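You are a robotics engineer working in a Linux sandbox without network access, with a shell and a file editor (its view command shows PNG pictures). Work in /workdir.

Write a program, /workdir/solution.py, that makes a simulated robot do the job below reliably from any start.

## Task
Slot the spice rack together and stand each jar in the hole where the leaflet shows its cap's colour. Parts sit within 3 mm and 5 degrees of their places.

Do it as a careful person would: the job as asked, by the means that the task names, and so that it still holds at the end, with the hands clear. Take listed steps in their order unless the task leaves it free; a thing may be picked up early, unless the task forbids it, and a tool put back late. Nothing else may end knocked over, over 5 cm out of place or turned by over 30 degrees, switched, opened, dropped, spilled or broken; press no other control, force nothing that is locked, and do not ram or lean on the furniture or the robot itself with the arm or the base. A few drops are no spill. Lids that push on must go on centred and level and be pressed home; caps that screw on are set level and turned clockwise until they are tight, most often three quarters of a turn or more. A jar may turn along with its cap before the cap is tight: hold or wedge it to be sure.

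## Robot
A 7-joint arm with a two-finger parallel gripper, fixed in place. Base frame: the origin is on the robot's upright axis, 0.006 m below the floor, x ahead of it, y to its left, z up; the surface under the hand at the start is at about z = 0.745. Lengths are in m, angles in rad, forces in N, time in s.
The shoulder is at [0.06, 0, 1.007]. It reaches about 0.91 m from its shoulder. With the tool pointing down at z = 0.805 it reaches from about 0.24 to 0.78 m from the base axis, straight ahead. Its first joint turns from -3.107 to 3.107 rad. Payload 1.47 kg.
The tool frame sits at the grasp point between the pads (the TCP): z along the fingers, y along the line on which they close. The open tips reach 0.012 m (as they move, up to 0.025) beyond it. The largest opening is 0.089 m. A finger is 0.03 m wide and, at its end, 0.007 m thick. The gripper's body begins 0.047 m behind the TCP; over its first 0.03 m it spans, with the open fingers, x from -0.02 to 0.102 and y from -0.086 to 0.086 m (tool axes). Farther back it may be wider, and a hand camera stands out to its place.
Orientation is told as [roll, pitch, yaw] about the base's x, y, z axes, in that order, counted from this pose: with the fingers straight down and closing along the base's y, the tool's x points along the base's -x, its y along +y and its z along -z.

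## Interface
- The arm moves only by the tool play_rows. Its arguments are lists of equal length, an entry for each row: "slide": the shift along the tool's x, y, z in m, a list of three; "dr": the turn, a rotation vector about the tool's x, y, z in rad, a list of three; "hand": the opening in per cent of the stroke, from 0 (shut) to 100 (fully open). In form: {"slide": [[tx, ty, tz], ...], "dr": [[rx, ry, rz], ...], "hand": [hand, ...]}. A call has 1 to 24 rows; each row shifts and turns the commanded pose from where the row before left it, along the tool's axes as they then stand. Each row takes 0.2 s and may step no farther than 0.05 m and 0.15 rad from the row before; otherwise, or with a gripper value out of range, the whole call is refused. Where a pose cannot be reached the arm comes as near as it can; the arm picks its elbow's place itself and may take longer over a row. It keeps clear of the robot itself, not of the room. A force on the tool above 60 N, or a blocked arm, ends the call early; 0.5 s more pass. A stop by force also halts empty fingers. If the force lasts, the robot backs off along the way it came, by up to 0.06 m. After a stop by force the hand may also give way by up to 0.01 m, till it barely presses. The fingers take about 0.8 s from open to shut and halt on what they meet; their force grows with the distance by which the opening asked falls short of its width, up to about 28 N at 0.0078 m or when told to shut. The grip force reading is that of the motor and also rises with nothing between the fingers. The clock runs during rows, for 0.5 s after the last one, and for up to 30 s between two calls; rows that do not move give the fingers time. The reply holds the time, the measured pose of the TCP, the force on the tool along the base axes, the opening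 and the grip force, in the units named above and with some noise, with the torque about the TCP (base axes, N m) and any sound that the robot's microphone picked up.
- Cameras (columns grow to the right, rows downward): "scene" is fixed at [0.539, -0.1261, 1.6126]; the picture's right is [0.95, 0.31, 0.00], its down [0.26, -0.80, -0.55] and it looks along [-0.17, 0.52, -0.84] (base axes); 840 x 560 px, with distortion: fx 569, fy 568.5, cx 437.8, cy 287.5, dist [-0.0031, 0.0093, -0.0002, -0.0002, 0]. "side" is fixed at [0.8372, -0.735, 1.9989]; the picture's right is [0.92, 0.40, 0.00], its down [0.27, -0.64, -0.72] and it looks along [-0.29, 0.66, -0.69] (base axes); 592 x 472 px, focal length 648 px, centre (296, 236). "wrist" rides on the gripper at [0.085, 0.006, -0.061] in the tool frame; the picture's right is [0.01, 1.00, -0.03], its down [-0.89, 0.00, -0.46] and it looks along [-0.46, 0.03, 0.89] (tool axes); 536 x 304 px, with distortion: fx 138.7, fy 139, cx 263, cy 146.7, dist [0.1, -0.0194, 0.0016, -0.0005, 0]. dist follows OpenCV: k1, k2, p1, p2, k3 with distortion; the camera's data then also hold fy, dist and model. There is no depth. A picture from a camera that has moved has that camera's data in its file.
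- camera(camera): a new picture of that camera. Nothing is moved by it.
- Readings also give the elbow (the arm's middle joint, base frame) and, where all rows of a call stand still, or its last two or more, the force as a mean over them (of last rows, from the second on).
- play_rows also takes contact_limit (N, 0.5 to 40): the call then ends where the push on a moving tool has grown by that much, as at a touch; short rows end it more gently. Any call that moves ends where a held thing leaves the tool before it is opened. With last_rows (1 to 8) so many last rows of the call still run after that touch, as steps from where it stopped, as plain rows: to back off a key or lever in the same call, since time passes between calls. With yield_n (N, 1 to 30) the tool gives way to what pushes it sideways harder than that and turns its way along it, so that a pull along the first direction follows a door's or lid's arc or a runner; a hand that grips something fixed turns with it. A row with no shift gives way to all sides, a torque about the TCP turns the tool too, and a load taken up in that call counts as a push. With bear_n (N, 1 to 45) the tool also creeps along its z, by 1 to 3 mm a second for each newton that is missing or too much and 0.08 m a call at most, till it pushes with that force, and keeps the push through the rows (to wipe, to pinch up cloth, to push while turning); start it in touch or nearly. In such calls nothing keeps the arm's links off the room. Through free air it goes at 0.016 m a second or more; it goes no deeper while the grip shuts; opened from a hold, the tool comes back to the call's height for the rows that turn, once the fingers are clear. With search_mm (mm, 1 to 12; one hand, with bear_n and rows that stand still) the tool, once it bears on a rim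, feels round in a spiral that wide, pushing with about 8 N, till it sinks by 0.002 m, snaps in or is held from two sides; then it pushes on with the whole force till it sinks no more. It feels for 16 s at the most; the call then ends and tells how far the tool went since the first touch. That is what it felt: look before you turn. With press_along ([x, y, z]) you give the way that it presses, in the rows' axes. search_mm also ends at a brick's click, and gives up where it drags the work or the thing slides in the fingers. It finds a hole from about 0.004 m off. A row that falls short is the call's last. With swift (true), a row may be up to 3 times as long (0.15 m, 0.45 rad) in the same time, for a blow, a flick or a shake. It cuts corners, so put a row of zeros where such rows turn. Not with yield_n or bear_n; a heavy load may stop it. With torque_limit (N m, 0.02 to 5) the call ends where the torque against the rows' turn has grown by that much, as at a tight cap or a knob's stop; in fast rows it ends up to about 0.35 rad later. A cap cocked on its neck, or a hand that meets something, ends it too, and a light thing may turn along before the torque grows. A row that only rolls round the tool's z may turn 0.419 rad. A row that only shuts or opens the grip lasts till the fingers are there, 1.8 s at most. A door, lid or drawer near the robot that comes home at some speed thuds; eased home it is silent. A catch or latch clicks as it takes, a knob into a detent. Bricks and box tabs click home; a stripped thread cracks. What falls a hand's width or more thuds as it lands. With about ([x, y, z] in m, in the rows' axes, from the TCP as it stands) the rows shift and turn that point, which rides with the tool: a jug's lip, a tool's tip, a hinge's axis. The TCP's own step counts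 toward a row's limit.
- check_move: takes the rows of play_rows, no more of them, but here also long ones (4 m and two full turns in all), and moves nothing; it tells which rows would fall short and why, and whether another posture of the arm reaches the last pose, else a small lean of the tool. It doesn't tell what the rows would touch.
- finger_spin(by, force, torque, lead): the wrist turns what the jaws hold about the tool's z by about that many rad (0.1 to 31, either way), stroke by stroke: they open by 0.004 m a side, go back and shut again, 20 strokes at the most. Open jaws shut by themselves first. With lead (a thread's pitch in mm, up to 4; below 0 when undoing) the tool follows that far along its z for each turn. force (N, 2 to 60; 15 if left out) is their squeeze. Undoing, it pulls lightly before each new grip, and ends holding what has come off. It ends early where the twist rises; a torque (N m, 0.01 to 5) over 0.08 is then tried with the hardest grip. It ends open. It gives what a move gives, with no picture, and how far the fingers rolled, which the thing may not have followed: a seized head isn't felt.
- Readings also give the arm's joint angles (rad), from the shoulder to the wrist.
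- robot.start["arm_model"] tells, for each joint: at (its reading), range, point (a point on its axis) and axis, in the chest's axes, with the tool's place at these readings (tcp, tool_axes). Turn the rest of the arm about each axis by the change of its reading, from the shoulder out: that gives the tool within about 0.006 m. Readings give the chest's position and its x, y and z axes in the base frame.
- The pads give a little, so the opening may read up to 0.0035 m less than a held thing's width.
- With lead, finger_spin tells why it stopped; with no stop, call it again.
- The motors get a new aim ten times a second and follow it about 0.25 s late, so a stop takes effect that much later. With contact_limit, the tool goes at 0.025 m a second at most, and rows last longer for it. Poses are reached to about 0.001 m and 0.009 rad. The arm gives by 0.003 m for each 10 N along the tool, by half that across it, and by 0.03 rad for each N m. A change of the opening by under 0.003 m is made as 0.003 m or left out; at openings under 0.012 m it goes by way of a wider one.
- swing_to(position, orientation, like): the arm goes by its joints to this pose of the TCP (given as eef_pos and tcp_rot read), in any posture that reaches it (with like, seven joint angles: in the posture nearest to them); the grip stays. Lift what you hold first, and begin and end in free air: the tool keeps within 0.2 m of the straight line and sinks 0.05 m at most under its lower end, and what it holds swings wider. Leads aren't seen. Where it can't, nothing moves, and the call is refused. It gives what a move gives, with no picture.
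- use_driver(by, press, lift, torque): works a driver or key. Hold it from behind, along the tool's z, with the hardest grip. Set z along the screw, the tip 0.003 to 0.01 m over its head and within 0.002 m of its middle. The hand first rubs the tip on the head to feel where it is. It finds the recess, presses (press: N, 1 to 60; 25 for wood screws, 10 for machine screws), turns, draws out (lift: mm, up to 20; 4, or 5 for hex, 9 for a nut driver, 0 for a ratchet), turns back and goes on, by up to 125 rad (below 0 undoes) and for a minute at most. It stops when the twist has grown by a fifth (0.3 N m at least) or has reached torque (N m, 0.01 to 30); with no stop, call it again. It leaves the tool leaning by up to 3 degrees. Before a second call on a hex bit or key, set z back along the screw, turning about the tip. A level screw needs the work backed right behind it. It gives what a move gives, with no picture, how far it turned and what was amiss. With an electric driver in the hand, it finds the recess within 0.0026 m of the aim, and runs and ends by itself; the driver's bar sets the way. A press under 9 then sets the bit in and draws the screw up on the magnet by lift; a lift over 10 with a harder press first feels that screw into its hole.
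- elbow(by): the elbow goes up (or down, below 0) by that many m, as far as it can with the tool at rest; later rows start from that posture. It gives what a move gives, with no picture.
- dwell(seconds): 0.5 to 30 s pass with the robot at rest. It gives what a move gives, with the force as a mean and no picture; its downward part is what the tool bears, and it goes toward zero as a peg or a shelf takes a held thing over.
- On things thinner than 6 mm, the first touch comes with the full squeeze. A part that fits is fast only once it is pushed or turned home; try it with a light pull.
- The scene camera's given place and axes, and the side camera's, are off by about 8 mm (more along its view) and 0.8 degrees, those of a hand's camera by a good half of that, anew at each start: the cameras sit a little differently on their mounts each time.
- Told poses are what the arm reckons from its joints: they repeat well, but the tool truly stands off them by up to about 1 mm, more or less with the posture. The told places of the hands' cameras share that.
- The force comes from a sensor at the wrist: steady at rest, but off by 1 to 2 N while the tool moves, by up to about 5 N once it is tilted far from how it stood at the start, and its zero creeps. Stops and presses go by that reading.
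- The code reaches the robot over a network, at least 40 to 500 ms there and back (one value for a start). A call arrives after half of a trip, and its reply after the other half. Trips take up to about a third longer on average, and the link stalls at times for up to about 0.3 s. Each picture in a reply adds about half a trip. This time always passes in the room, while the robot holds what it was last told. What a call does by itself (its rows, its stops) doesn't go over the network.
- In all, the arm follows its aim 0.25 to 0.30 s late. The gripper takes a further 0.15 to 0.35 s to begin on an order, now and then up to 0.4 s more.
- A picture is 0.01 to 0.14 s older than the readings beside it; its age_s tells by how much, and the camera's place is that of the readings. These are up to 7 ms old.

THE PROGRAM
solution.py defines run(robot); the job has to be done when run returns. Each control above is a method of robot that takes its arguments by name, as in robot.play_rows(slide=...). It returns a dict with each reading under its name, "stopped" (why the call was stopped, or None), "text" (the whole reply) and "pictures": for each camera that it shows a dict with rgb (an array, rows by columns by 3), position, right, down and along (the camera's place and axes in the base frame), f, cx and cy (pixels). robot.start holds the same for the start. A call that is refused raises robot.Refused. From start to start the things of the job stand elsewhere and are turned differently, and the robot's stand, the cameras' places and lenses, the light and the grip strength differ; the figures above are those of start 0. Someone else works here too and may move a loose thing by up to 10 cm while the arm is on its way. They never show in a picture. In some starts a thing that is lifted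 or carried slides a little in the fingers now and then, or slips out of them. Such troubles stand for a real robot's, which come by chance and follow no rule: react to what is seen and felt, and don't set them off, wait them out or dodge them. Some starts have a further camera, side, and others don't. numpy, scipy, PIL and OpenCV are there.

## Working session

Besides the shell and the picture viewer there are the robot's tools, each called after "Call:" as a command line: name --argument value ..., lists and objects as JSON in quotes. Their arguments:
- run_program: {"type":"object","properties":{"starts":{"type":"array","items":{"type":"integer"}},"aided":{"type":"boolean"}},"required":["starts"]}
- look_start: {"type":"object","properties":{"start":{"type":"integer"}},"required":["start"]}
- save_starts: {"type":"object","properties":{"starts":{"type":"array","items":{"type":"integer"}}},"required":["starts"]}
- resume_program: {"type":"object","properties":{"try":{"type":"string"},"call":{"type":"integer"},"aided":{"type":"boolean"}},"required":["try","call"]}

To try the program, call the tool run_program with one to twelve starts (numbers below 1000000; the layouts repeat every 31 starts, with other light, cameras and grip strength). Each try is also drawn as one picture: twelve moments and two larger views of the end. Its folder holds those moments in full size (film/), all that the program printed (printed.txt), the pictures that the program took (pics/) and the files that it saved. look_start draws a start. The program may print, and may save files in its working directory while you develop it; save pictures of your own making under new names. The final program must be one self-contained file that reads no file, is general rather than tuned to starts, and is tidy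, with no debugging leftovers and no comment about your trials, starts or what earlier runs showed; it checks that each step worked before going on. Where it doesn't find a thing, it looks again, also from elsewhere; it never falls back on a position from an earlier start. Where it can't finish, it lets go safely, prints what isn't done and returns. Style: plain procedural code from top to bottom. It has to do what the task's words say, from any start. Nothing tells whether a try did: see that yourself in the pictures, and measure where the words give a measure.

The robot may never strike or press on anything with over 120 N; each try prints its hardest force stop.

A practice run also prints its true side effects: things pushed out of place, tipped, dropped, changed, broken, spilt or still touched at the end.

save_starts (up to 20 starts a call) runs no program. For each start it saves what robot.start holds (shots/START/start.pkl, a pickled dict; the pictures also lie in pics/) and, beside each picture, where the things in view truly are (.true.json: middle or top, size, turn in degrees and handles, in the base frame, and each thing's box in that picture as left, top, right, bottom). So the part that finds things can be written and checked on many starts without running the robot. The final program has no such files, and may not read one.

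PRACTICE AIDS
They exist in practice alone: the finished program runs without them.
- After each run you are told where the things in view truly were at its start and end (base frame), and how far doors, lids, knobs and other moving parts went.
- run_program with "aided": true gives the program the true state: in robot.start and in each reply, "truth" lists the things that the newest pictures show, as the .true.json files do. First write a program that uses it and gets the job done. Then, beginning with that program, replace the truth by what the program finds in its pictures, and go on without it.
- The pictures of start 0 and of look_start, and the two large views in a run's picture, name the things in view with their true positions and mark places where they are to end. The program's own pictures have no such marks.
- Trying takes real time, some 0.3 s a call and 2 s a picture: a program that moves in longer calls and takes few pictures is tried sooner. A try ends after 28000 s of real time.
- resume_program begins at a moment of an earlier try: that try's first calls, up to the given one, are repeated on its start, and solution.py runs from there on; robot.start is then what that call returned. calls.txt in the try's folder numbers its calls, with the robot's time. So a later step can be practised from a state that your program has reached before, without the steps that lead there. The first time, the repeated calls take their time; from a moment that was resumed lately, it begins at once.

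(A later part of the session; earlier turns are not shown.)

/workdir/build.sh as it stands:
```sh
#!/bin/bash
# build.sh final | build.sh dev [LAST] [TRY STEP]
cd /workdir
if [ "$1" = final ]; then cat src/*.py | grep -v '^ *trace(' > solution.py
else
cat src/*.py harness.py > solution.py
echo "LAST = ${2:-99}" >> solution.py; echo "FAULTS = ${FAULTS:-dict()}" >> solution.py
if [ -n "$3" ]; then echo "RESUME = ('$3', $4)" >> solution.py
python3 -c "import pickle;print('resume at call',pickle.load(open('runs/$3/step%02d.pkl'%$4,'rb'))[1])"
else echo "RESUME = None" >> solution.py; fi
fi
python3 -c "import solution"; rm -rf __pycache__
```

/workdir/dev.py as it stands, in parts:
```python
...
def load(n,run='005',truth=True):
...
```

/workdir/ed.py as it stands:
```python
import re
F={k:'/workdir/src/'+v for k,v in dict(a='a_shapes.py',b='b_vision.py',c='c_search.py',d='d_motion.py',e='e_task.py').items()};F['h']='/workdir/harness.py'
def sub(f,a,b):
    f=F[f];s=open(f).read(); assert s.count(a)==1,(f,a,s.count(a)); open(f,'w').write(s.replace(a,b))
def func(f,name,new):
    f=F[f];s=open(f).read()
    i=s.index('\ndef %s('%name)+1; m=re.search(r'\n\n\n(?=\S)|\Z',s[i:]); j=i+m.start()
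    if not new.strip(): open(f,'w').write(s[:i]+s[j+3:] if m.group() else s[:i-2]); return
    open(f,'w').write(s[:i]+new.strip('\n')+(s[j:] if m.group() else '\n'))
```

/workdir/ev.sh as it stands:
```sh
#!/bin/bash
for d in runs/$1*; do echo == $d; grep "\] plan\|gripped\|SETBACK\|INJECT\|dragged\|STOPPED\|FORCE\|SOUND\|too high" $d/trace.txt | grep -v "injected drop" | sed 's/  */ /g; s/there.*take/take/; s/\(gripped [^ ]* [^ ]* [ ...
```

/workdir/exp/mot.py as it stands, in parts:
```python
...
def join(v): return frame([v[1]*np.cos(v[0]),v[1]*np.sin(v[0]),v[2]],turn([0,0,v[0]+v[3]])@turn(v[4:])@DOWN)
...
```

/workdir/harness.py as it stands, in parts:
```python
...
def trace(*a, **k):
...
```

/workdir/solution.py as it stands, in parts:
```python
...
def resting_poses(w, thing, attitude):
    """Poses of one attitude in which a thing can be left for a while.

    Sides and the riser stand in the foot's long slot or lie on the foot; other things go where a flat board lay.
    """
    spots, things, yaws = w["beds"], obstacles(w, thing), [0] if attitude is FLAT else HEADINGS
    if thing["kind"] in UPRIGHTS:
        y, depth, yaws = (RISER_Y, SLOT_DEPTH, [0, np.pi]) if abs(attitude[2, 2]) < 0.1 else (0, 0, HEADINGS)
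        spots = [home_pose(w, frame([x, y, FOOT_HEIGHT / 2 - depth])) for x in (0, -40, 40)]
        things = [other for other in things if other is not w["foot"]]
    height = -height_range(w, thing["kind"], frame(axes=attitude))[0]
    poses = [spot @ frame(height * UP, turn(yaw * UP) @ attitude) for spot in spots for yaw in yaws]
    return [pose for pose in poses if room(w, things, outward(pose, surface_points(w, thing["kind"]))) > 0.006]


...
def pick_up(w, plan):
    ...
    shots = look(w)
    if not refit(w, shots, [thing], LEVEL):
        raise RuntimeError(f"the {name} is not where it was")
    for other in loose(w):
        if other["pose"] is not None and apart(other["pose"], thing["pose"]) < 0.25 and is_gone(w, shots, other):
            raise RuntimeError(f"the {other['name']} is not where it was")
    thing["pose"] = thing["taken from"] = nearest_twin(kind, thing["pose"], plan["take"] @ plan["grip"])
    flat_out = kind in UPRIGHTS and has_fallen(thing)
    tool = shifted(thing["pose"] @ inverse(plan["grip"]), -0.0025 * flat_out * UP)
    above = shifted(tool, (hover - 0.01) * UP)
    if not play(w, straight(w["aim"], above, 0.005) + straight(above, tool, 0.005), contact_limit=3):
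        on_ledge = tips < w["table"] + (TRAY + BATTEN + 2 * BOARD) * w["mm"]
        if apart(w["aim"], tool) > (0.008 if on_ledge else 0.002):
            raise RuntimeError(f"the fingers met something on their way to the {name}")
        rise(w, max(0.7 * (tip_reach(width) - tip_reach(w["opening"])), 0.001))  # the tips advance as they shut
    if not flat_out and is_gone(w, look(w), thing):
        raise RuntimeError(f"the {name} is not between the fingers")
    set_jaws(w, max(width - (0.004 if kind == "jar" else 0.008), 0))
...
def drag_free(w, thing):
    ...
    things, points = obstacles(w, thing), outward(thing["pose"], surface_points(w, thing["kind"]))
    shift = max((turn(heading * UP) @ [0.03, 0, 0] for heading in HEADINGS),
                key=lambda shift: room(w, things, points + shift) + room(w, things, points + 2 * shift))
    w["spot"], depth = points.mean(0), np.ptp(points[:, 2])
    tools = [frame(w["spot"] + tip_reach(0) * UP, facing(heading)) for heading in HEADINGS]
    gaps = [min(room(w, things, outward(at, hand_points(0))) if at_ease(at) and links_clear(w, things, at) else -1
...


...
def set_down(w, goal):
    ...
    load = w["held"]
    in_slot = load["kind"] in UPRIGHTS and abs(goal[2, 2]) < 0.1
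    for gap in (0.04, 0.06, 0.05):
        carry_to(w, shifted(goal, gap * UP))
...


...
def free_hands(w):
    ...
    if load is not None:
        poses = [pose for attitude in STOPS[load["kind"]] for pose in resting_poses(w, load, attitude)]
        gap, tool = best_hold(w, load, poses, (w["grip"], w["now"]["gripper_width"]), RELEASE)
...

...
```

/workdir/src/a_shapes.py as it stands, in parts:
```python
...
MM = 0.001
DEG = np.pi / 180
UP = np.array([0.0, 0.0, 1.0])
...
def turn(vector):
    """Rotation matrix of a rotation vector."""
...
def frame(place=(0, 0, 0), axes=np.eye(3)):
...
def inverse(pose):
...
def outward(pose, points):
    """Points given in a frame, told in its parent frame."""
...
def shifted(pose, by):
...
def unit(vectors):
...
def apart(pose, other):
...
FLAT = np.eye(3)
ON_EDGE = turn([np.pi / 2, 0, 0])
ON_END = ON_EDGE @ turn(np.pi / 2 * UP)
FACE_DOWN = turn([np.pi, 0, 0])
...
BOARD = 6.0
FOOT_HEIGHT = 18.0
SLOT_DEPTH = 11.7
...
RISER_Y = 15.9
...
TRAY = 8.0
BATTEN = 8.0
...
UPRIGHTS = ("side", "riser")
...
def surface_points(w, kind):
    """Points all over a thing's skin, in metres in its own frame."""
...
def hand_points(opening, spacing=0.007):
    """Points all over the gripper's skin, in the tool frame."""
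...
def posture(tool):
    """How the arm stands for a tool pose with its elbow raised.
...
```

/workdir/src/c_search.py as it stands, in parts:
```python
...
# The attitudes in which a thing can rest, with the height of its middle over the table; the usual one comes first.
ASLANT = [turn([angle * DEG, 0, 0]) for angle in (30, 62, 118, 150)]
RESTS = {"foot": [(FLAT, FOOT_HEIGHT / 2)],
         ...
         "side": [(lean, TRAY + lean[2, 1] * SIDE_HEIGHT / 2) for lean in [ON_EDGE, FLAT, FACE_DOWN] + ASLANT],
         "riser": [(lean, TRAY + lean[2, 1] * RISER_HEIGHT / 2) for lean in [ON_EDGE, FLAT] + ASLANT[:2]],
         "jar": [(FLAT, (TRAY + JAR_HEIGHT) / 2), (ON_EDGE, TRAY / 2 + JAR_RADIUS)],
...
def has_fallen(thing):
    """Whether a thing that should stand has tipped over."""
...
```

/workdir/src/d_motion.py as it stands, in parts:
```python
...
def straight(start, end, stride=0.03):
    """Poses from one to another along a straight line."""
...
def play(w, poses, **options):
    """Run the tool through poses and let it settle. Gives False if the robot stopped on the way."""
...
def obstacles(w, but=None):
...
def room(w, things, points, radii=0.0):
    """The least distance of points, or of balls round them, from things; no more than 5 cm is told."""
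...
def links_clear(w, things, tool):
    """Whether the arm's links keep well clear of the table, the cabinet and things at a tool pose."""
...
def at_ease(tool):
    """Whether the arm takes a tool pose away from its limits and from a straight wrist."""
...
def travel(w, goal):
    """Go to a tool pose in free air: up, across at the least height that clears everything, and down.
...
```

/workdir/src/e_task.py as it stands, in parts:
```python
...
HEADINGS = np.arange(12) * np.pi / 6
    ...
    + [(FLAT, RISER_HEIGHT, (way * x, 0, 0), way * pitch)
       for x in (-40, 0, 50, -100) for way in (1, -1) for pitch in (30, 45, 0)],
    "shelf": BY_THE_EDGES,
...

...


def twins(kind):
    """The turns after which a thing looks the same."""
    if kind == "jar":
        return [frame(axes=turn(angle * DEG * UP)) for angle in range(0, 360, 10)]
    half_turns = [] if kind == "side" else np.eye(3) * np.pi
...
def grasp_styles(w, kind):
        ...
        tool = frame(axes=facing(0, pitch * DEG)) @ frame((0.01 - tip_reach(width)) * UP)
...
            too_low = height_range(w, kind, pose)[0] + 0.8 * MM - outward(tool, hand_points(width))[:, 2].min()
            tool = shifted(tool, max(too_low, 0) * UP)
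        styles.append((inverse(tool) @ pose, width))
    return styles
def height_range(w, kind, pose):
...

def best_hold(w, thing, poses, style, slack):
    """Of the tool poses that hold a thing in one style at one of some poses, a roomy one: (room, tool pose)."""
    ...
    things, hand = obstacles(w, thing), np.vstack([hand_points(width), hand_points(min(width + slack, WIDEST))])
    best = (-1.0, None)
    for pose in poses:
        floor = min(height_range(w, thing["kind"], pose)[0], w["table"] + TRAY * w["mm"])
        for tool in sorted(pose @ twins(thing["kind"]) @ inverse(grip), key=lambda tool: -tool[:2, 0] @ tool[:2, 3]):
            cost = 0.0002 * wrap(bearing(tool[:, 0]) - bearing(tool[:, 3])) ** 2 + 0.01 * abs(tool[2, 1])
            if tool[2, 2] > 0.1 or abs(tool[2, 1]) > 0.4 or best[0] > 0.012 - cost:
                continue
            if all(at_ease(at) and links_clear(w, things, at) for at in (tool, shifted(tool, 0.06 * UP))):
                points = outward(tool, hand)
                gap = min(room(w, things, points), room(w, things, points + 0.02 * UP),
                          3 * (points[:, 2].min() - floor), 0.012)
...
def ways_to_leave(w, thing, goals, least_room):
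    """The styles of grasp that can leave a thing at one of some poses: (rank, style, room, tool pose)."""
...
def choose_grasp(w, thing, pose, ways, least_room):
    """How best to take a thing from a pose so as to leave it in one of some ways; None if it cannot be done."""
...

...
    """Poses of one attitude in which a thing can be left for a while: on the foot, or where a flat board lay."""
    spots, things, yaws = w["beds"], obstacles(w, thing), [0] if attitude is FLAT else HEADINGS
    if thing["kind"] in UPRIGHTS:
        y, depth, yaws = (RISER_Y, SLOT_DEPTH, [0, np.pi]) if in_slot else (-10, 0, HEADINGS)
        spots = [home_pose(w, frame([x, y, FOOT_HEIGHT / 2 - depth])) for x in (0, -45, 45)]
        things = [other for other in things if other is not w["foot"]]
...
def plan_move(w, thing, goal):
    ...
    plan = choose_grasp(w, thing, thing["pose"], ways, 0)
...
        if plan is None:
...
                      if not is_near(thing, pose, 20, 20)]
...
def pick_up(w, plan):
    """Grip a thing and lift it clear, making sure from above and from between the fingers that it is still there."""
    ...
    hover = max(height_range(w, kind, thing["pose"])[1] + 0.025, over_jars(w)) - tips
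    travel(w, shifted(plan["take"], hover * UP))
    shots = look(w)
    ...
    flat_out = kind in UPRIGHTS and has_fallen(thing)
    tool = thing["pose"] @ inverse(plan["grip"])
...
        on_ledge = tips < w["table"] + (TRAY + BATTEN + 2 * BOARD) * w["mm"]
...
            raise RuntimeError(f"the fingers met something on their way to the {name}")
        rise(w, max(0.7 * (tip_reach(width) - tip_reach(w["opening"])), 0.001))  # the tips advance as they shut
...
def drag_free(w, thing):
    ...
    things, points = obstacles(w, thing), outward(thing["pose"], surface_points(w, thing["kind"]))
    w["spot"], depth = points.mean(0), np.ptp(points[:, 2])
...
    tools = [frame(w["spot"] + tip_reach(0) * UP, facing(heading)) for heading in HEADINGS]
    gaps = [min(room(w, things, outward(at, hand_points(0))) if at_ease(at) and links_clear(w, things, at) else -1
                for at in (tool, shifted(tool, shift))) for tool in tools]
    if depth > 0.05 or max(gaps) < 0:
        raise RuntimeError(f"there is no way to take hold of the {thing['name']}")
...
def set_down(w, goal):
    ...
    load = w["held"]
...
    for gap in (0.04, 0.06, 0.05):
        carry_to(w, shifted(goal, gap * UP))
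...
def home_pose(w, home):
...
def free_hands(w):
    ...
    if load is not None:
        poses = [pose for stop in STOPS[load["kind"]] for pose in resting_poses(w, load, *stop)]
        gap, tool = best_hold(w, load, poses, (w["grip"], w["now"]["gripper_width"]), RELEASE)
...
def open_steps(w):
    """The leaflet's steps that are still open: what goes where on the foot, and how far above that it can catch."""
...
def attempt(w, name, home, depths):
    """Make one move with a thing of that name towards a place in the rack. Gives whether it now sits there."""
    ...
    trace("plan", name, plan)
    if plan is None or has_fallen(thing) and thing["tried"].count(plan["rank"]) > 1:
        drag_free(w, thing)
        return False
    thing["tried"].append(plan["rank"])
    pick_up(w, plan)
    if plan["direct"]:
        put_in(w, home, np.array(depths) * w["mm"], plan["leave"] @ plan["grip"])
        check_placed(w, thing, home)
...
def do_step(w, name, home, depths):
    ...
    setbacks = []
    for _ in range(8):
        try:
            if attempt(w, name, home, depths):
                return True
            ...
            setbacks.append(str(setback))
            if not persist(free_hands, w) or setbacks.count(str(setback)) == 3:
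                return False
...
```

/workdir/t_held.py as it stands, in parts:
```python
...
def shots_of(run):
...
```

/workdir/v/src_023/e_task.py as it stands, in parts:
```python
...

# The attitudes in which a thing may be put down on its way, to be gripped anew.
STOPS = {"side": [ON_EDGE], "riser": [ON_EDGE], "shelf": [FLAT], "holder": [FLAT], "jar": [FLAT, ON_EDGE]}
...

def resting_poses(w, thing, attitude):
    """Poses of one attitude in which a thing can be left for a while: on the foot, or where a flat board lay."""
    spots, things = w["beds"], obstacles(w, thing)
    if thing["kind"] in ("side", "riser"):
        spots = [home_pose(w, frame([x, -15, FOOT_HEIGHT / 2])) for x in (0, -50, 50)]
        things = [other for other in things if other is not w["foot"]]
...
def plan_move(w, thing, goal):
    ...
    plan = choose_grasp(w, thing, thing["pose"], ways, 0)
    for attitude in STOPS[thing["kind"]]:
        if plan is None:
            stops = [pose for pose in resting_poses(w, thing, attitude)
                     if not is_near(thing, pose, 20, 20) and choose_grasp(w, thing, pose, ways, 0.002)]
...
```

```bash
cd /workdir && cat > /tmp/e.py <<'E'
import sys; sys.path.insert(0,'/workdir')
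from ed import *
sub('e','''    tool = shifted(thing["pose"] @ inverse(plan["grip"]), -0.0025 * flat_out * UP)
    above = shifted(tool, (hover - 0.01) * UP)
    if not play(w, straight(w["aim"], above, 0.005) + straight(above, tool, 0.005), contact_limit=3):
        on_ledge = tips < w["table"] + (TRAY + BATTEN + 2 * BOARD) * w["mm"]
        if apart(w["aim"], tool) > (0.008 if on_ledge else 0.002):
''','''    tool = thing["pose"] @ inverse(plan["grip"])
    beyond = flat_out * (0.002 + 0.009 * abs(plan["grip"][0, 2]))  # the fingertips' corners are rounded
    above, below = shifted(tool, (hover - 0.01) * UP), shifted(tool, -beyond * UP)
    if not play(w, straight(w["aim"], above, 0.005) + straight(above, below, 0.005), contact_limit=3):
        on_ledge = tips < w["table"] + (TRAY + BATTEN + 2 * BOARD) * w["mm"]
        trace("touched", np.round((w["aim"] - tool)[:3, 3] / MM, 1))
        if w["aim"][2, 3] > tool[2, 3] + (0.008 if on_ledge else 0.002):
''')
s=open('/workdir/src/e_task.py').read()
i=s.index('# The attitudes in which a thing may be put down');j=s.index('\n\n\ndef twins')
sub('e',s[i:j],'''# How a thing may be put down on its way, to be gripped anew: its attitude, and whether it stands in a slot.
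STOPS = {"side": [(ON_EDGE, True), (FLAT, False), (FACE_DOWN, False), (ON_EDGE, False)],
         "riser": [(ON_EDGE, False), (ON_END, True), (FLAT, False), (ON_END, False)],
         "shelf": [(FLAT, False)], "holder": [(FLAT, False)], "jar": [(FLAT, False), (ON_EDGE, False)]}''')
sub('e','''def resting_poses(w, thing, attitude):
    """Poses of one attitude in which a thing can be left for a while.

    Sides and the riser stand in the foot's long slot or lie on the foot; other things go where a flat board lay.
    """''','''def resting_poses(w, thing, attitude, in_slot):
    """Poses of one attitude in which a thing can be left for a while: on the foot, or where a flat board lay."""''')
sub('e','''if abs(attitude[2, 2]) < 0.1 else (0, 0, HEADINGS)''','''if in_slot else (-10, 0, HEADINGS)''')
sub('e','''for x in (0, -40, 40)]''','''for x in (0, -45, 45)]''')
sub('e','''    for attitude in STOPS[thing["kind"]]:
        if plan is None:
            onward = [choose_grasp(w, thing, pose, ways, 0) for pose in resting_poses(w, thing, attitude)''','''    for stop in STOPS[thing["kind"]]:
        if plan is None:
            onward = [choose_grasp(w, thing, pose, ways, 0) for pose in resting_poses(w, thing, *stop)''')
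sub('e','''for attitude in STOPS[load["kind"]] for pose in resting_poses(w, load, attitude)]''','''for stop in STOPS[load["kind"]] for pose in resting_poses(w, load, *stop)]''')
sub('e','''    in_slot = load["kind"] in UPRIGHTS and abs(goal[2, 2]) < 0.1
''','''    in_slot = (load["kind"] in UPRIGHTS and abs(goal[2, 2]) < 0.1
               and height_range(w, load["kind"], goal)[0] < w["table"] + (FOOT_HEIGHT - 5) * w["mm"])
''')
sub('e','''    shift = max((turn(heading * UP) @ [0.03, 0, 0] for heading in HEADINGS),
                key=lambda shift: room(w, things, points + shift) + room(w, things, points + 2 * shift))
    w["spot"], depth = points.mean(0), np.ptp(points[:, 2])
''','''    w["spot"], depth = points.mean(0), np.ptp(points[:, 2])
    inwards = 0.03 * unit((w["middle"] - w["spot"]) * [1, 1, 0])
    shift = max((turn(angle * DEG * UP) @ inwards for angle in (0, -30, 30, -60, 60, -90, 90)),
                key=lambda shift: room(w, [other for other in things if other is not w["foot"]], points + shift))
''')
E
python3 /tmp/e.py; python3 t_q3.py | grep -A3 "020_start37\|025_start39_109\|_329\|_180" | cut -c1-130; cat > t_q4.py <<'E'
from t_q3 import *
w,i=pickle.load(open('/tmp/fallen_025_start39_329.pkl','rb'));t=w['things'][i]
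step=[s for s in open_steps(w) if s[0]=='riser'][0];ways=ways_to_leave(w,t,[home_pose(w,step[1])],-0.001);print([x[0] for x in ways])
for pose in resting_poses(w,t,ON_END,True)[::2]:
  for r,(grip,width),_,_ in ways[3:]:
        o=[]
        for tool in pose@twins(t['kind'])@inverse(grip):
            if tool[2,2]>0.1: continue
            P=outward(tool,hand_points(width+0.008));near=min(obstacles(w,t),key=lambda x:room(w,[x],P))
            o.append('%d%d %s room %.0f %s'%(at_ease(tool),links_clear(w,obstacles(w,t),tool),np.round(posture(tool)[1:],2),room(w,[near],P)/MM,near['name']))
        if o and r in (5,9,11): print(r,' | '.join(o))
E
python3 t_q4.py
```

```text
020_start37_37.pkl
    side
    STOP r15 gap 5.1 [ 1.4   0.64  0.79  0.96 -0.    0.47] [ 1.09  0.63  0.84 -1.43  0.   -1.05] 13s
    direct r1 gap 10.3 [ 1.05  0.63  0.84 -2.95  0.    0.  ] [1.18 0.68 0.83 2.67 0.   0.  ] 0s
--
025_start36_180.pkl
    riser
    STOP r22 gap 7.1 [-0.1   0.44  0.79  0.14  0.16  0.82] [ 0.3   0.52  0.86  2.71  0.   -0.79] 3s
    direct r5 gap 11.2 [ 0.28  0.48  0.88 -1.98 -0.    1.22] [ 0.35  0.5   0.8   1.09  0.   -0.35] 0s
025_start39_109.pkl
    side
    STOP r14 gap 11.1 [ 1.42  0.5   0.8  -2.26 -0.   -0.1 ] [ 0.96  0.59  0.84  1.21 -0.    1.05] 9s
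    direct r1 gap 10.3 [0.92 0.57 0.85 2.82 0.   0.  ] [1.11 0.64 0.83 2.64 0.   0.  ] 0s
025_start39_329.pkl
    riser
    STOP r16 gap 9.5 [1.09 0.49 0.79 1.11 0.04 0.79] [ 0.9   0.52  0.92  0.74 -0.   -0.78] 11s
    direct r9 gap 11.9 [ 0.91  0.56  0.85 -0.84 -0.    0.78] [ 0.95  0.58  0.8   1.22 -0.   -0.78] 0s
[0, 1, 2, 3, 4, 5, 8, 9]
5 01 [0.64 0.52 0.95] room -3 side | 11 [ 0.49  0.31 -0.76] room -3 side
9 11 [0.6  0.82 0.8 ] room -3 side | 11 [ 0.48  0.47 -0.96] room -3 side
5 01 [0.68 0.49 0.98] room 27 side | 11 [ 0.49  0.24 -0.77] room 22 side
9 11 [0.63 0.82 0.82] room 6 side | 11 [ 0.49  0.43 -1.  ] room 9 side
5 11 [0.62 0.57 0.84] room 21 side | 11 [ 0.5   0.37 -0.75] room -13 teal jar
9 11 [0.57 0.79 0.8 ] room 8 side | 11 [ 0.49  0.52 -0.92] room -13 teal jar
```

```bash
cd /workdir && sed -i 's/\\|too high/\\|too high\\|touched/; s/| cut -c1-${2:-130}/| sed "s, rank , r,; s,the fingers ,,; s,take.*,," | cut -c1-${2:-130}/' ev.sh && FAULTS="dict(side=0.6,riser=1,carry=0.05,tilt=14)" ./build.sh dev 3
```

```text
(no output)
```

Call:
run_program --starts '[39,36,40]' --aided true

```text
start 39: the program ran to its end; ended at 473 s after 170 calls; force stops 0; side effects: none; picture: runs/027_start39/film.png
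truly, at the start (base frame, m): spice rack foot middle [0.392, 0.448, 0.745], turned -56.0 degrees; stepped side middle [0.145, 0.489, 0.8], turned 129.0 degrees; jar holder middle [0.112, 0.655, 0.755], turned -135.0 degrees; stepped side middle [0.266, 0.587, 0.8], turned 129.0 degrees; jar holder middle [0.169, 0.591, 0.755], turned -134.0 degrees; riser board middle [0.307, 0.367, 0.776], turned 127.0 degrees; step shelf middle [0.246, 0.322, 0.755], turned 128.0 degrees; basil jar middle [0.397, 0.08, 0.787], turned 69.0 degrees; chilli jar middle [0.441, 0.243, 0.787], turned 15.0 degrees; cumin jar middle [0.635, 0.347, 0.78], turned 89.0 degrees; sumac jar middle [0.454, 0.127, 0.787], turned -162.0 degrees; ginger jar middle [0.531, 0.316, 0.787], turned -94.0 degrees; paprika jar middle [0.593, 0.177, 0.78], turned -71.0 degrees; garlic jar middle [0.35, 0.157, 0.787], turned -24.0 degrees; salt jar middle [0.482, 0.287, 0.787], turned 151.0 degrees; turmeric jar middle [0.488, 0.193, 0.787], turned -38.0 degrees
truly, at the end (base frame, m): spice rack foot middle [0.396, 0.45, 0.745], turned -56.0 degrees; stepped side middle [0.467, 0.346, 0.798], turned -55.0 degrees; jar holder middle [0.112, 0.655, 0.755], turned -135.0 degrees; stepped side middle [0.324, 0.555, 0.798], turned -56.0 degrees; jar holder middle [0.169, 0.591, 0.755], turned -134.0 degrees; riser board middle [0.34, 0.395, 0.766], turned 122.0 degrees; step shelf middle [0.246, 0.321, 0.755], turned 127.0 degrees; basil jar middle [0.397, 0.08, 0.787], turned 69.0 degrees; chilli jar middle [0.441, 0.243, 0.787], turned 15.0 degrees; cumin jar middle [0.635, 0.347, 0.78], turned 89.0 degrees; sumac jar middle [0.454, 0.127, 0.787], turned -162.0 degrees; ginger jar middle [0.531,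 0.316, 0.787], turned -94.0 degrees; paprika jar middle [0.593, 0.177, 0.78], turned -71.0 degrees; garlic jar middle [0.35, 0.157, 0.787], turned -24.0 degrees; salt jar middle [0.482, 0.287, 0.787], turned 151.0 degrees; turmeric jar middle [0.488, 0.193, 0.787], turned -38.0 degrees
Setback: injected drop.
Setback: injected drop.
Setback: there is no way to take hold of the riser.
Setback: there is no way to take hold of the riser.
Setback: there is no way to take hold of the riser.
CRASH SystemError('last step')

start 36: the program ran to its end; ended at 595 s after 233 calls; force stops 0; side effects: rack riser was dropped, not set down; picture: runs/027_start36/film.png
truly, at the start (base frame, m): spice rack foot middle [0.514, 0.203, 0.749], turned -98.0 degrees; stepped side middle [0.371, 0.418, 0.799], turned 93.0 degrees; jar holder middle [0.442, 0.481, 0.759], turned -175.0 degrees; stepped side middle [0.513, 0.424, 0.799], turned 93.0 degrees; jar holder middle [0.449, -0.015, 0.759], turned 175.0 degrees; riser board middle [0.45, -0.081, 0.778], turned 3.0 degrees; step shelf middle [0.439, 0.557, 0.759], turned 1.0 degrees; salt jar middle [0.365, 0.185, 0.789], turned 107.0 degrees; chilli jar middle [0.324, 0.24, 0.789], turned 156.0 degrees; cumin jar middle [0.716, -0.01, 0.781], turned -149.0 degrees; pepper jar middle [0.637, 0.003, 0.781], turned 47.0 degrees; ginger jar middle [0.37, 0.123, 0.789], turned -21.0 degrees; paprika jar middle [0.649, 0.256, 0.781], turned 46.0 degrees; sumac jar middle [0.286, 0.033, 0.781], turned 163.0 degrees; basil jar middle [0.275, -0.103, 0.781], turned 173.0 degrees; garlic jar middle [0.383, 0.243, 0.789], turned 45.0 degrees
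truly, at the end (base frame, m): spice rack foot middle [0.513, 0.203, 0.749], turned -98.0 degrees; stepped side middle [0.497, 0.088, 0.798], turned -98.0 degrees; jar holder middle [0.442, 0.481, 0.759], turned -175.0 degrees; stepped side middle [0.53, 0.319, 0.798], turned -98.0 degrees; jar holder middle [0.458, -0.033, 0.759], turned 175.0 degrees; riser board middle [0.445, -0.064, 0.76], turned 3.0 degrees; step shelf middle [0.439, 0.557, 0.759], turned 1.0 degrees; salt jar middle [0.365, 0.185, 0.789], turned 107.0 degrees; chilli jar middle [0.324, 0.24, 0.789], turned 156.0 degrees; cumin jar middle [0.716, -0.01, 0.781], turned -149.0 degrees; pepper jar middle [0.637, 0.003, 0.781], turned 47.0 degrees; ginger jar middle [0.37, 0.123, 0.789], turned -21.0 degrees; paprika jar middle [0.649, 0.256, 0.781], turned 46.0 degrees; sumac jar middle [0.286, 0.033, 0.781], turned 163.0 degrees; basil jar middle [0.275, -0.103, 0.781], turned 173.0 degrees; garlic jar middle [0.383, 0.243, 0.789], turned 45.0 degrees
Setback: injected drop.
Setback: injected drop.
Setback: injected drop.
Setback: the fingers did not close on the riser.
Setback: the fingers did not close on the riser.
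Setback: the fingers did not close on the riser.
CRASH SystemError('last step')

start 40: the program ran to its end; ended at 516 s after 202 calls; force stops 0; side effects: none; picture: runs/027_start40/film.png
truly, at the start (base frame, m): spice rack foot middle [0.28, 0.551, 0.752], turned -46.0 degrees; stepped side middle [-0.004, 0.564, 0.804], turned 135.0 degrees; jar holder middle [-0.051, 0.717, 0.762], turned 55.0 degrees; stepped side middle [0.084, 0.671, 0.804], turned 136.0 degrees; jar holder middle [0.006, 0.66, 0.762], turned 53.0 degrees; riser board middle [0.17, 0.436, 0.782], turned 140.0 degrees; step shelf middle [0.124, 0.382, 0.762], turned -35.0 degrees; salt jar middle [0.41, 0.296, 0.793], turned 60.0 degrees; chilli jar middle [0.377, 0.356, 0.793], turned 121.0 degrees; cumin jar middle [0.367, 0.684, 0.785], turned 12.0 degrees; pepper jar middle [0.445, 0.538, 0.785], turned -159.0 degrees; ginger jar middle [0.362, 0.269, 0.793], turned 113.0 degrees; paprika jar middle [0.62, 0.498, 0.785], turned -169.0 degrees; sumac jar middle [0.232, 0.23, 0.785], turned -16.0 degrees; basil jar middle [0.523, 0.311, 0.785], turned 92.0 degrees; garlic jar middle [0.324, 0.199, 0.793], turned 3.0 degrees
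truly, at the end (base frame, m): spice rack foot middle [0.281, 0.553, 0.752], turned -46.0 degrees; stepped side middle [0.364, 0.467, 0.802], turned -46.0 degrees; jar holder middle [-0.051, 0.717, 0.762], turned 55.0 degrees; stepped side middle [0.199, 0.639, 0.802], turned -46.0 degrees; jar holder middle [0.006, 0.66, 0.762], turned 53.0 degrees; riser board middle [0.201, 0.478, 0.747], turned 136.0 degrees; step shelf middle [0.121, 0.382, 0.762], turned -37.0 degrees; salt jar middle [0.41, 0.296, 0.793], turned 60.0 degrees; chilli jar middle [0.377, 0.356, 0.793], turned 121.0 degrees; cumin jar middle [0.367, 0.684, 0.785], turned 12.0 degrees; pepper jar middle [0.445, 0.538, 0.785], turned -159.0 degrees; ginger jar middle [0.362, 0.269, 0.793], turned 113.0 degrees; paprika jar middle [0.62, 0.498, 0.785], turned -169.0 degrees; sumac jar middle [0.232, 0.23, 0.785], turned -16.0 degrees; basil jar middle [0.523, 0.311, 0.785], turned 92.0 degrees; garlic jar middle [0.324, 0.199, 0.793], turned 3.0 degrees
Setback: the riser has slipped out of the fingers.
Setback: injected drop.
Setback: the fingers did not close on the riser.
Setback: the fingers did not close on the riser.
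Setback: the fingers did not close on the riser.
CRASH SystemError('last step')
```

```bash
cd /workdir; ./ev.sh 027 | tr '\n' ';' | sed 's/==/\n==/g'; cat > t_q2.py <<'E'
from t_held import *
import re
ims=[]
for R in ['027_start39','027_start36','027_start40']:
    k=int(re.findall(r'\[(\d+)\] INJECT drop riser',open(f'runs/{R}/trace.txt').read())[0])
    ks=[j for j in shots_of(R) if j>k][:5]
    ims.append(np.hstack([cv2.resize(pickle.load(open(f'runs/{R}/shot{j:03d}.pkl','rb'))[2]['rgb'],(670,380)) for j in ks[2:5:2]]))
cv2.imwrite('/tmp/v.png',np.vstack(ims)[:,:,::-1])
E
python3 t_q2.py
```

```text
== runs/027_start36;[36] plan side direct r0 gap 10.8 ;[44] gripped 0.0055 0.0057 [0.0, -0.4, 0.0];[45] INJECT drop side 0.051 [15.046 20.829];[62] plan side STOP r24 gap 9.4 ;[67] gripped 0.0524 0.0522 [0.4, 0.3, 2.5];[76] plan side direct r17 gap 8.5 ;[81] gripped 0.038 0.0381 [-0.3, -0.5, 0.1];[102] plan side direct r0 gap 10.9 ;[110] gripped 0.0055 0.0057 [0.2, 0.2, 0.3];[111] INJECT drop side 0.074 [14.96 8.568];[130] plan side direct r19 gap 8.3 ;[135] gripped 0.038 0.0381 [-0.5, -0.2, -0.2];[153] plan riser direct r0 gap 12.0 ;[160] gripped 0.0055 0.0057 [0.5, 0.2, 0.4];[161] INJECT drop riser 0.08 [-7.144 8.118];[176] plan riser STOP r14 gap -1.0 ;[180] touched [0. 0. 3.9];[182] gripped 0.0504 0.0584 [0.9, 0.4, 5.1];[183] SETBACK did not close on the riser;[195] plan riser STOP r16 gap 0.8 ;[200] touched [ 0. 0. -4.];[202] gripped 0.0504 0.0584 [0.1, 1.2, 3.4];[203] SETBACK did not close on the riser;[215] plan riser STOP r17 gap -1.3 ;[219] touched [-0.2 0. 4.6];[221] gripped 0.0508 0.0584 [0.3, 1.3, 6.5];[222] SETBACK did not close on the riser;
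== runs/027_start39;[30] plan side direct r0 gap 10.6 ;[38] gripped 0.0065 0.0062 [-0.2, -0.2, 0.7];[57] plan side direct r0 gap 10.7 ;[65] gripped 0.0065 0.0062 [-0.4, 0.0, 0.8];[66] INJECT drop side 0.081 [1.759 8.686];[83] plan side direct r16 gap 11.8 ;[88] gripped 0.0415 0.0415 [0.0, -0.4, 0.3];[114] plan riser direct r1 gap 11.6 ;[121] gripped 0.0065 0.0062 [-0.4, 0.1, 1.2];[122] INJECT drop riser 0.074 [ 0.042 -2.247];[137] plan riser None;[137] SETBACK ;[148] plan riser None;[148] SETBACK ;[159] plan riser None;[159] SETBACK ;
== runs/027_start40;[28] plan side direct r0 gap 10.8 ;[36] gripped 0.006 0.0059 [-0.2, -0.1, 0.1];[55] plan side direct r0 gap 10.9 ;[63] gripped 0.006 0.0059 [0.1, -0.3, 0.0];[84] plan riser direct r0 gap 11.7 ;[91] gripped 0.006 0.0059 [0.2, -0.4, 0.3];[92] STOPPED stopped in row 5: the held thing left the tool; the commanded pose is now the measured one;[92] SETBACK the riser has slipped out of the fingers;[104] plan riser direct r1 gap 11.7 ;[111] gripped 0.006 0.0059 [0.4, -0.3, 0.0];[112] INJECT drop riser 0.041 [ 4.123 -21.78 ];[128] plan riser None;[131] dragged [-0.029 0.009 0. ] [0.9, -0.5, 4.8] None;[145] plan riser STOP r16 gap 4.4 ;[149] touched [ 0.9 0. -3.9];[151] gripped 0.0519 0.0599 [0.8, 2.6, 0.2];[152] SETBACK did not close on the riser;[165] plan riser STOP r16 gap 4.4 ;[169] touched [ 0.3 0. -3.5];[171] gripped 0.0519 0.0599 [1.1, 2.1, 0.0];[172] SETBACK did not close on the riser;[183] plan riser STOP r22 gap 3.6 ;[187] touched [ 0.4 0. -3.1];[189] gripped 0.0519 0.0599 [1.5, 2.4, 1.9];[190] SETBACK did not close on the riser;
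```

View /tmp/v.png

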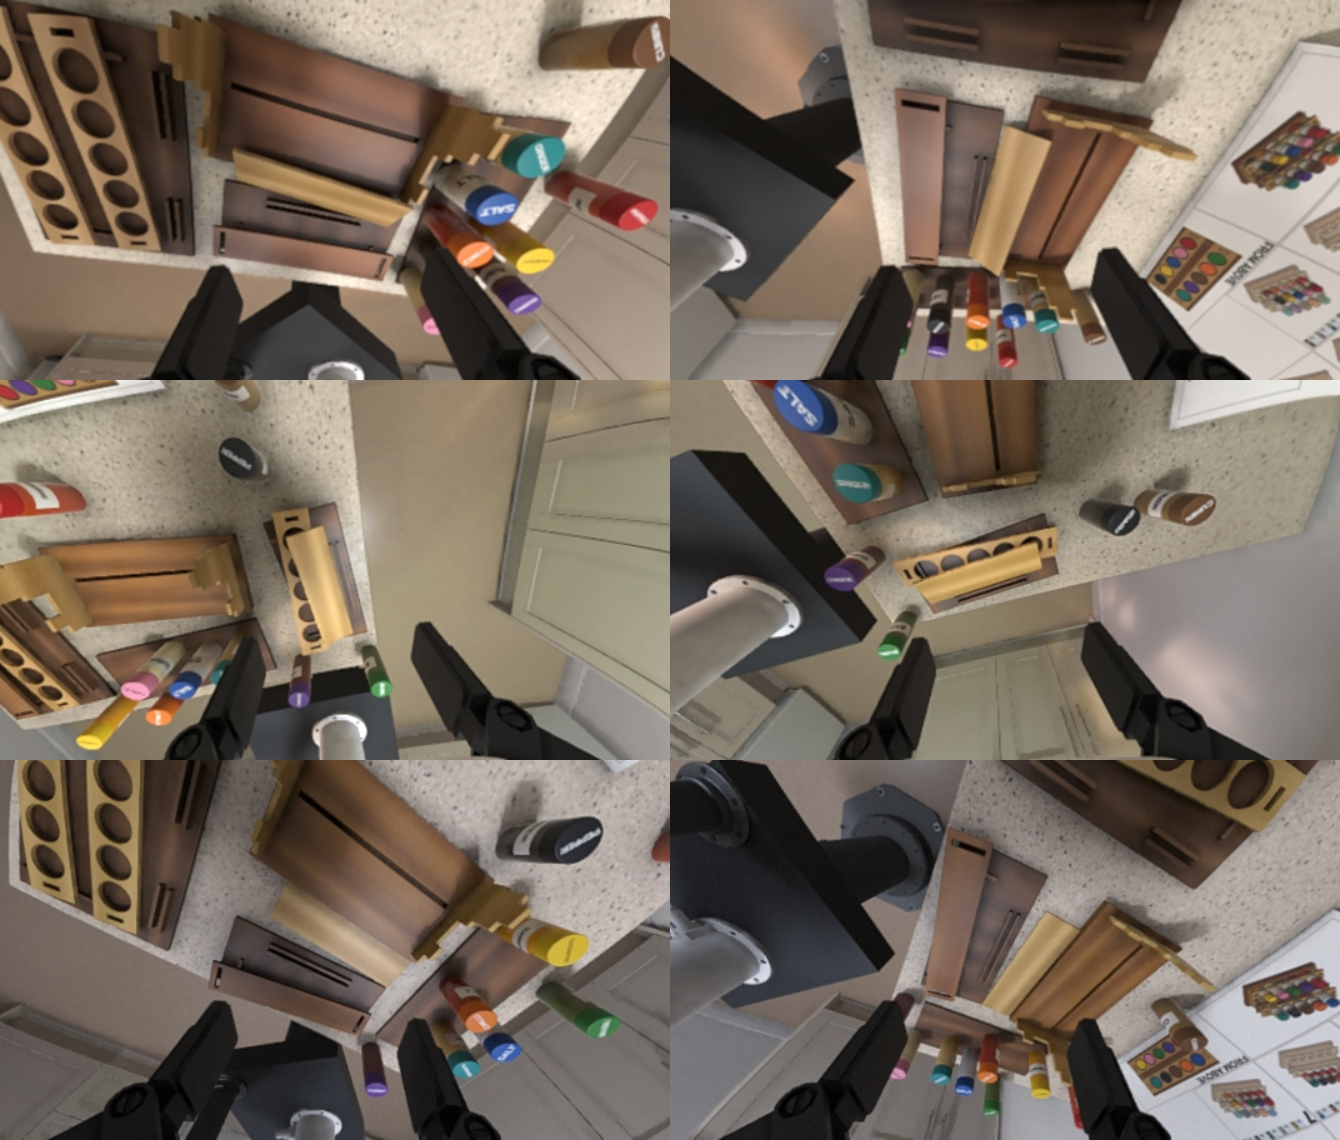

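```bash
cd /workdir && cat > /tmp/e.py <<'E'
import sys; sys.path.insert(0,'/workdir')
from ed import *
sub('e','''        if kind in UPRIGHTS:  # the fingers stay just clear of what a fallen board lies on
            too_low = height_range(w, kind, pose)[0] + 0.8 * MM - outward(tool, hand_points(width))[:, 2].min()
            tool = shifted(tool, max(too_low, 0) * UP)
''','''        if kind in UPRIGHTS:  # upright fingers stay off a fallen board's ground; leaning ones need room below it
            lowest = height_range(w, kind, pose)[0] + (0.8 - 0.16 * abs(pitch)) * MM
            tool = shifted(tool, max(lowest - outward(tool, hand_points(width))[:, 2].min(), 0) * UP)
''')
sub('e','''    beyond = flat_out * (0.002 + 0.009 * abs(plan["grip"][0, 2]))  # the fingertips' corners are rounded
    above, below = shifted(tool, (hover - 0.01) * UP), shifted(tool, -beyond * UP)
''','''    above, below = shifted(tool, (hover - 0.01) * way_up(tool)), shifted(tool, -0.002 * flat_out * way_up(tool))
''')
sub('e','''    travel(w, shifted(plan["take"], hover * UP))''','''    travel(w, shifted(plan["take"], hover * way_up(plan["take"])))''')
sub('e','''abs(tool[2, 1]) > 0.4 or''','''abs(tool[2, 1]) > 0.75 or''')
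sub('e','''for at in (tool, shifted(tool, 0.06 * UP))):''','''for at in (tool, shifted(tool, 0.06 * way_up(tool)))):''')
sub('e','''room(w, things, points + 0.02 * UP),''','''room(w, things, points + 0.02 * way_up(tool)),''')
sub('e','''+ 0.01 * abs(tool[2, 1])
''','''+ roll_cost * abs(tool[2, 1])
''')
sub('e','''    best = (-1.0, None)
    for pose in poses:''','''    best, roll_cost = (-1.0, None), 0.01 if thing["kind"] == "jar" else 0
    for pose in poses:''')
sub('e','''def best_hold(w,''','''def way_up(tool):
    """The steepest way along the pads, so long that it gains one metre of height."""
    way = UP - tool[2, 1] * tool[:3, 1]
    return way / way[2]


def best_hold(w,''')
sub('e','''    if depth > 0.05 or max(gaps) < 0:''','''    if depth > 0.06 or max(gaps) < 0:''')
sub('e','''for x in (-40, 0, 50, -100) for way in (1, -1) for pitch in (30, 45, 0)],''','''for x in (-40, 0, -90, 50) for way in (1, -1) for pitch in (30, 45, 0)],''')
E
python3 /tmp/e.py; rm /tmp/fallen_019_start33* /tmp/fallen_023*; timeout 560 python3 t_fallen.py 027 | grep -v "plan\|tilt 0 "; python3 t_q3.py | cut -c1-130 | sed 's/  */ /g'| grep -v "^ side\|^ riser"
```

```text
027_start36 45 side err 2.0 tilt 96 merit 0.76 support 0.89 shown 574 10s
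027_start36 111 side err 1.3 tilt 87 merit 0.78 support 0.91 shown 587 10s
027_start36 161 riser err 7.6 tilt 73 merit 0.60 support 0.74 shown 594 6s
027_start39 66 side err 0.9 tilt 65 merit 0.76 support 0.89 shown 630 11s
027_start39 122 riser err 0.5 tilt 56 merit 0.75 support 0.85 shown 880 9s
027_start40 112 riser err 0.5 tilt 90 merit 0.80 support 0.98 shown 423 7s
019_start36_41.pkl
 STOP r24 gap 4.6 [ 0.69 0.59 0.77 2.16 -0.22 -0.08] [ 0.46 0.48 0.78 -0.07 -0. 0. ] 7s
 direct r17 gap 0.0 [0.56 0.55 0.79 1.4 0. 0.79] [ 0.52 0.58 0.83 0.91 0. -0.78] 0s
019_start36_68.pkl
 direct r16 gap 6.2 [ 0.96 0.47 0.84 -0.11 0.22 0.05] [ 0.53 0.58 0.83 -2.24 -0. 0.78] 0s
019_start39_193.pkl
 STOP r16 gap -2.0 [ 1.11 0.45 0.78 0.99 -0.29 0.77] [ 0.9 0.54 0.92 0.77 -0. -0.79] 11s
 direct r9 gap 10.9 [ 0.97 0.54 0.85 2.28 -0. 0.79] [ 0.95 0.59 0.8 1.25 -0. -0.79] 0s
020_start37_37.pkl
 STOP r15 gap 1.9 [ 1.4 0.64 0.79 0.96 -0. 0.47] [ 1.09 0.63 0.84 -1.42 0. -1.05] 11s
 direct r1 gap 10.3 [ 1.05 0.63 0.84 -2.95 0. 0. ] [1.18 0.68 0.83 2.67 0. 0. ] 0s
024_start42_39.pkl
 direct r17 gap -0.8 [ 1.37 0.48 0.83 1.49 -0.12 0.19] [ 1.13 0.57 0.83 1.26 0. -0.79] 16s
025_start36_101.pkl
 direct r19 gap 1.5 [1.01 0.54 0.79 0.5 0.01 0.72] [ 0.23 0.49 0.83 -1.93 -0. -0.79] 0s
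025_start36_180.pkl
 STOP r14 gap 0.0 [-0.11 0.4 0.78 0.08 0.14 0.04] [ 0.35 0.43 0.78 0.04 -0. 0. ] 7s
 STOP r22 gap 2.5 [ 0.35 0.48 0.78 0.04 -0. 0.79] [ 0.31 0.51 0.86 2.7 0. -0.79] 2s
 direct r5 gap 11.2 [ 0.28 0.48 0.88 -1.98 -0. 1.22] [ 0.35 0.5 0.8 1.09 0. -0.35] 0s
025_start39_109.pkl
 STOP r14 gap 9.5 [ 1.43 0.5 0.79 -2.27 -0. -0.1 ] [ 0.95 0.59 0.84 1.22 -0. 1.05] 7s
 direct r1 gap 10.3 [0.92 0.57 0.85 2.82 0. 0. ] [1.11 0.64 0.83 2.64 0. 0. ] 0s
025_start39_329.pkl
 STOP r16 gap 2.7 [1.09 0.49 0.78 1.11 0.04 0.79] [ 0.91 0.53 0.92 0.74 -0. -0.78] 10s
 direct r9 gap 11.9 [ 0.91 0.56 0.85 -0.84 -0. 0.78] [ 0.95 0.58 0.8 1.22 -0. -0.78] 0s
025_start39_39.pkl
 STOP r20 gap 0.5 [ 1.12 0.55 0.78 1.11 -0. -0. ] [ 1.07 0.6 0.78 -1.51 0. -0. ] 6s
 direct r17 gap 0.1 [ 1.08 0.6 0.78 1.61 -0. 0.79] [ 1.07 0.63 0.83 1.11 -0. -0.79] 0s
027_start36_111.pkl
 direct r19 gap 1.3 [1.01 0.54 0.79 0.6 0.01 0.73] [ 0.22 0.49 0.83 -1.93 -0. -0.79] 0s
027_start36_161.pkl
 STOP r14 gap -0.6 [-0.13 0.34 0.77 0.19 0.02 0. ] [ 0.35 0.43 0.78 0.03 -0. 0. ] 15s
 STOP r22 gap 2.5 [ 0.36 0.47 0.79 0.03 -0. 0.79] [ 0.31 0.51 0.86 2.69 0. -0.79] 3s
 direct r5 gap 11.2 [ 0.28 0.48 0.88 -2. -0. 1.22] [ 0.35 0.49 0.8 1.08 0. -0.35] 0s
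027_start36_45.pkl
 STOP r24 gap 10.6 [ 0.74 0.59 0.78 2.58 -0.12 0.15] [ 0.46 0.48 0.78 -0.07 -0. 0. ] 7s
 direct r17 gap 0.0 [0.56 0.55 0.79 1.4 0. 0.79] [ 0.52 0.58 0.83 0.91 0. -0.78] 0s
027_start39_122.pkl
 STOP r16 gap -0.9 [ 1.06 0.49 0.78 0.83 -0.67 0.75] [ 0.91 0.53 0.92 0.74 -0. -0.79] 11s
 direct r9 gap 10.9 [0.97 0.54 0.85 2.25 0. 0.79] [ 0.95 0.58 0.8 1.22 -0. -0.78] 0s
027_start39_66.pkl
 direct r16 gap 11.8 [ 1.3 0.4 0.8 0.95 -0. -0.34] [ 0.67 0.57 0.83 -1.64 0. 0.79] 0s
027_start40_112.pkl
 None
```

```bash
cd /workdir && cat > /tmp/e.py <<'E'
import sys; sys.path.insert(0,'/workdir')
from ed import *
func('e','resting_poses','''def resting_poses(w, thing, attitude, in_slot):
    """Poses of one attitude in which a thing can be left for a while: on the foot, or where a flat board lay."""
    kind, spots, things = thing["kind"], w["beds"], obstacles(w, thing)
    yaws = [0, np.pi] if in_slot else HEADINGS
    if kind in UPRIGHTS:
        spots = [home_pose(w, frame([x, y, FOOT_HEIGHT / 2 - in_slot * SLOT_DEPTH]))
                 for y in ([RISER_Y] if in_slot else [0, -42, 42]) for x in (0, -45, 45)]
        things = [other for other in things if other is not w["foot"]]
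    elif attitude is FLAT:
        yaws = [0]
    points = surface_points(w, kind) @ attitude.T
    balanced = frame(-np.r_[points.mean(0)[:2], points[:, 2].min()], attitude)
    poses = [spot @ frame(axes=turn(yaw * UP)) @ balanced for spot in spots for yaw in yaws]
    return [pose for pose in poses if room(w, things, outward(pose, surface_points(w, kind))) > 0.006]
''')
sub('c','for angle in (30, 62, 118, 150)]','for angle in (16, 35, 62, 118, 145, 164)]')
sub('c','ASLANT[:2]','ASLANT[:3]')
sub('e','''has_fallen(thing) and thing["tried"].count(plan["rank"]) > 1:''','''has_fallen(thing) and len(thing["tried"]) > 1:''')
sub('e','''    thing["tried"].append(plan["rank"])
    pick_up(w, plan)
''','''    thing["tried"].append(plan["rank"])
    pick_up(w, plan)
    thing["tried"] = thing["tried"][-1:]
''')
sub('e','''len(thing["tried"]) > 1:''','''len(thing["tried"]) > 2:''')
sub('e','''    for _ in range(8):
        try:
            if attempt(''','''    for _ in range(12):
        try:
            if attempt(''')
sub('e','setbacks.count(str(setback)) == 3','setbacks.count(str(setback)) == 4')
E
python3 /tmp/e.py; grep -n -A8 "^def surface_points" src/*.py | cut -d- -f3- ; timeout 560 python3 t_fallen.py 027_start36 | grep "riser"; python3 t_q3.py | sed 's/\[.*//; s/  */ /g'| grep -v "^ side\|^ riser" | tr '\n' ' ' | sed 's/ 0\([12][0-9]_\)/\n0\1/g'
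```

```text
src/a_shapes.py:182:def surface_points(w, kind):
    """Points all over a thing's skin, in metres in its own frame."""
    shape = SHAPES[kind]
    half = shape["half"][2]
    layers = [(shape["rim"], z) for z in np.linspace(-half, half, 2 + int(half / 6))]
    layers += [(shape["inner"][::3], z) for z in (-half, half)]
    return np.vstack([np.c_[points, np.full(len(points), z)] for points, z in layers]) * w["mm"]


027_start36 161 riser err 1.2 tilt 73 merit 0.70 support 0.83 shown 791 7s
019_start36_41.pkl  STOP r24 gap 4.6   direct r17 gap 0.2 
019_start36_68.pkl  direct r16 gap 6.2 
019_start39_193.pkl  STOP r16 gap -2.0   direct r9 gap 10.9 
020_start37_37.pkl  STOP r15 gap 1.9   direct r1 gap 10.4 
024_start42_39.pkl  direct r17 gap -0.8 
025_start36_101.pkl  direct r19 gap 1.5 
025_start36_180.pkl  STOP r14 gap 0.0   STOP r22 gap 2.5   direct r5 gap 11.2 
025_start39_109.pkl  STOP r14 gap 9.5   direct r1 gap 10.3 
025_start39_329.pkl  STOP r16 gap 2.7   direct r9 gap 10.9 
025_start39_39.pkl  STOP r20 gap 0.5   direct r17 gap 0.1 
027_start36_111.pkl  direct r19 gap 1.3 
027_start36_161.pkl  None
027_start36_45.pkl  STOP r24 gap 10.6   direct r17 gap 0.2 
027_start39_122.pkl  STOP r16 gap -0.9   direct r9 gap 10.9 
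027_start39_66.pkl  direct r16 gap 11.8 
027_start40_112.pkl  None 
```

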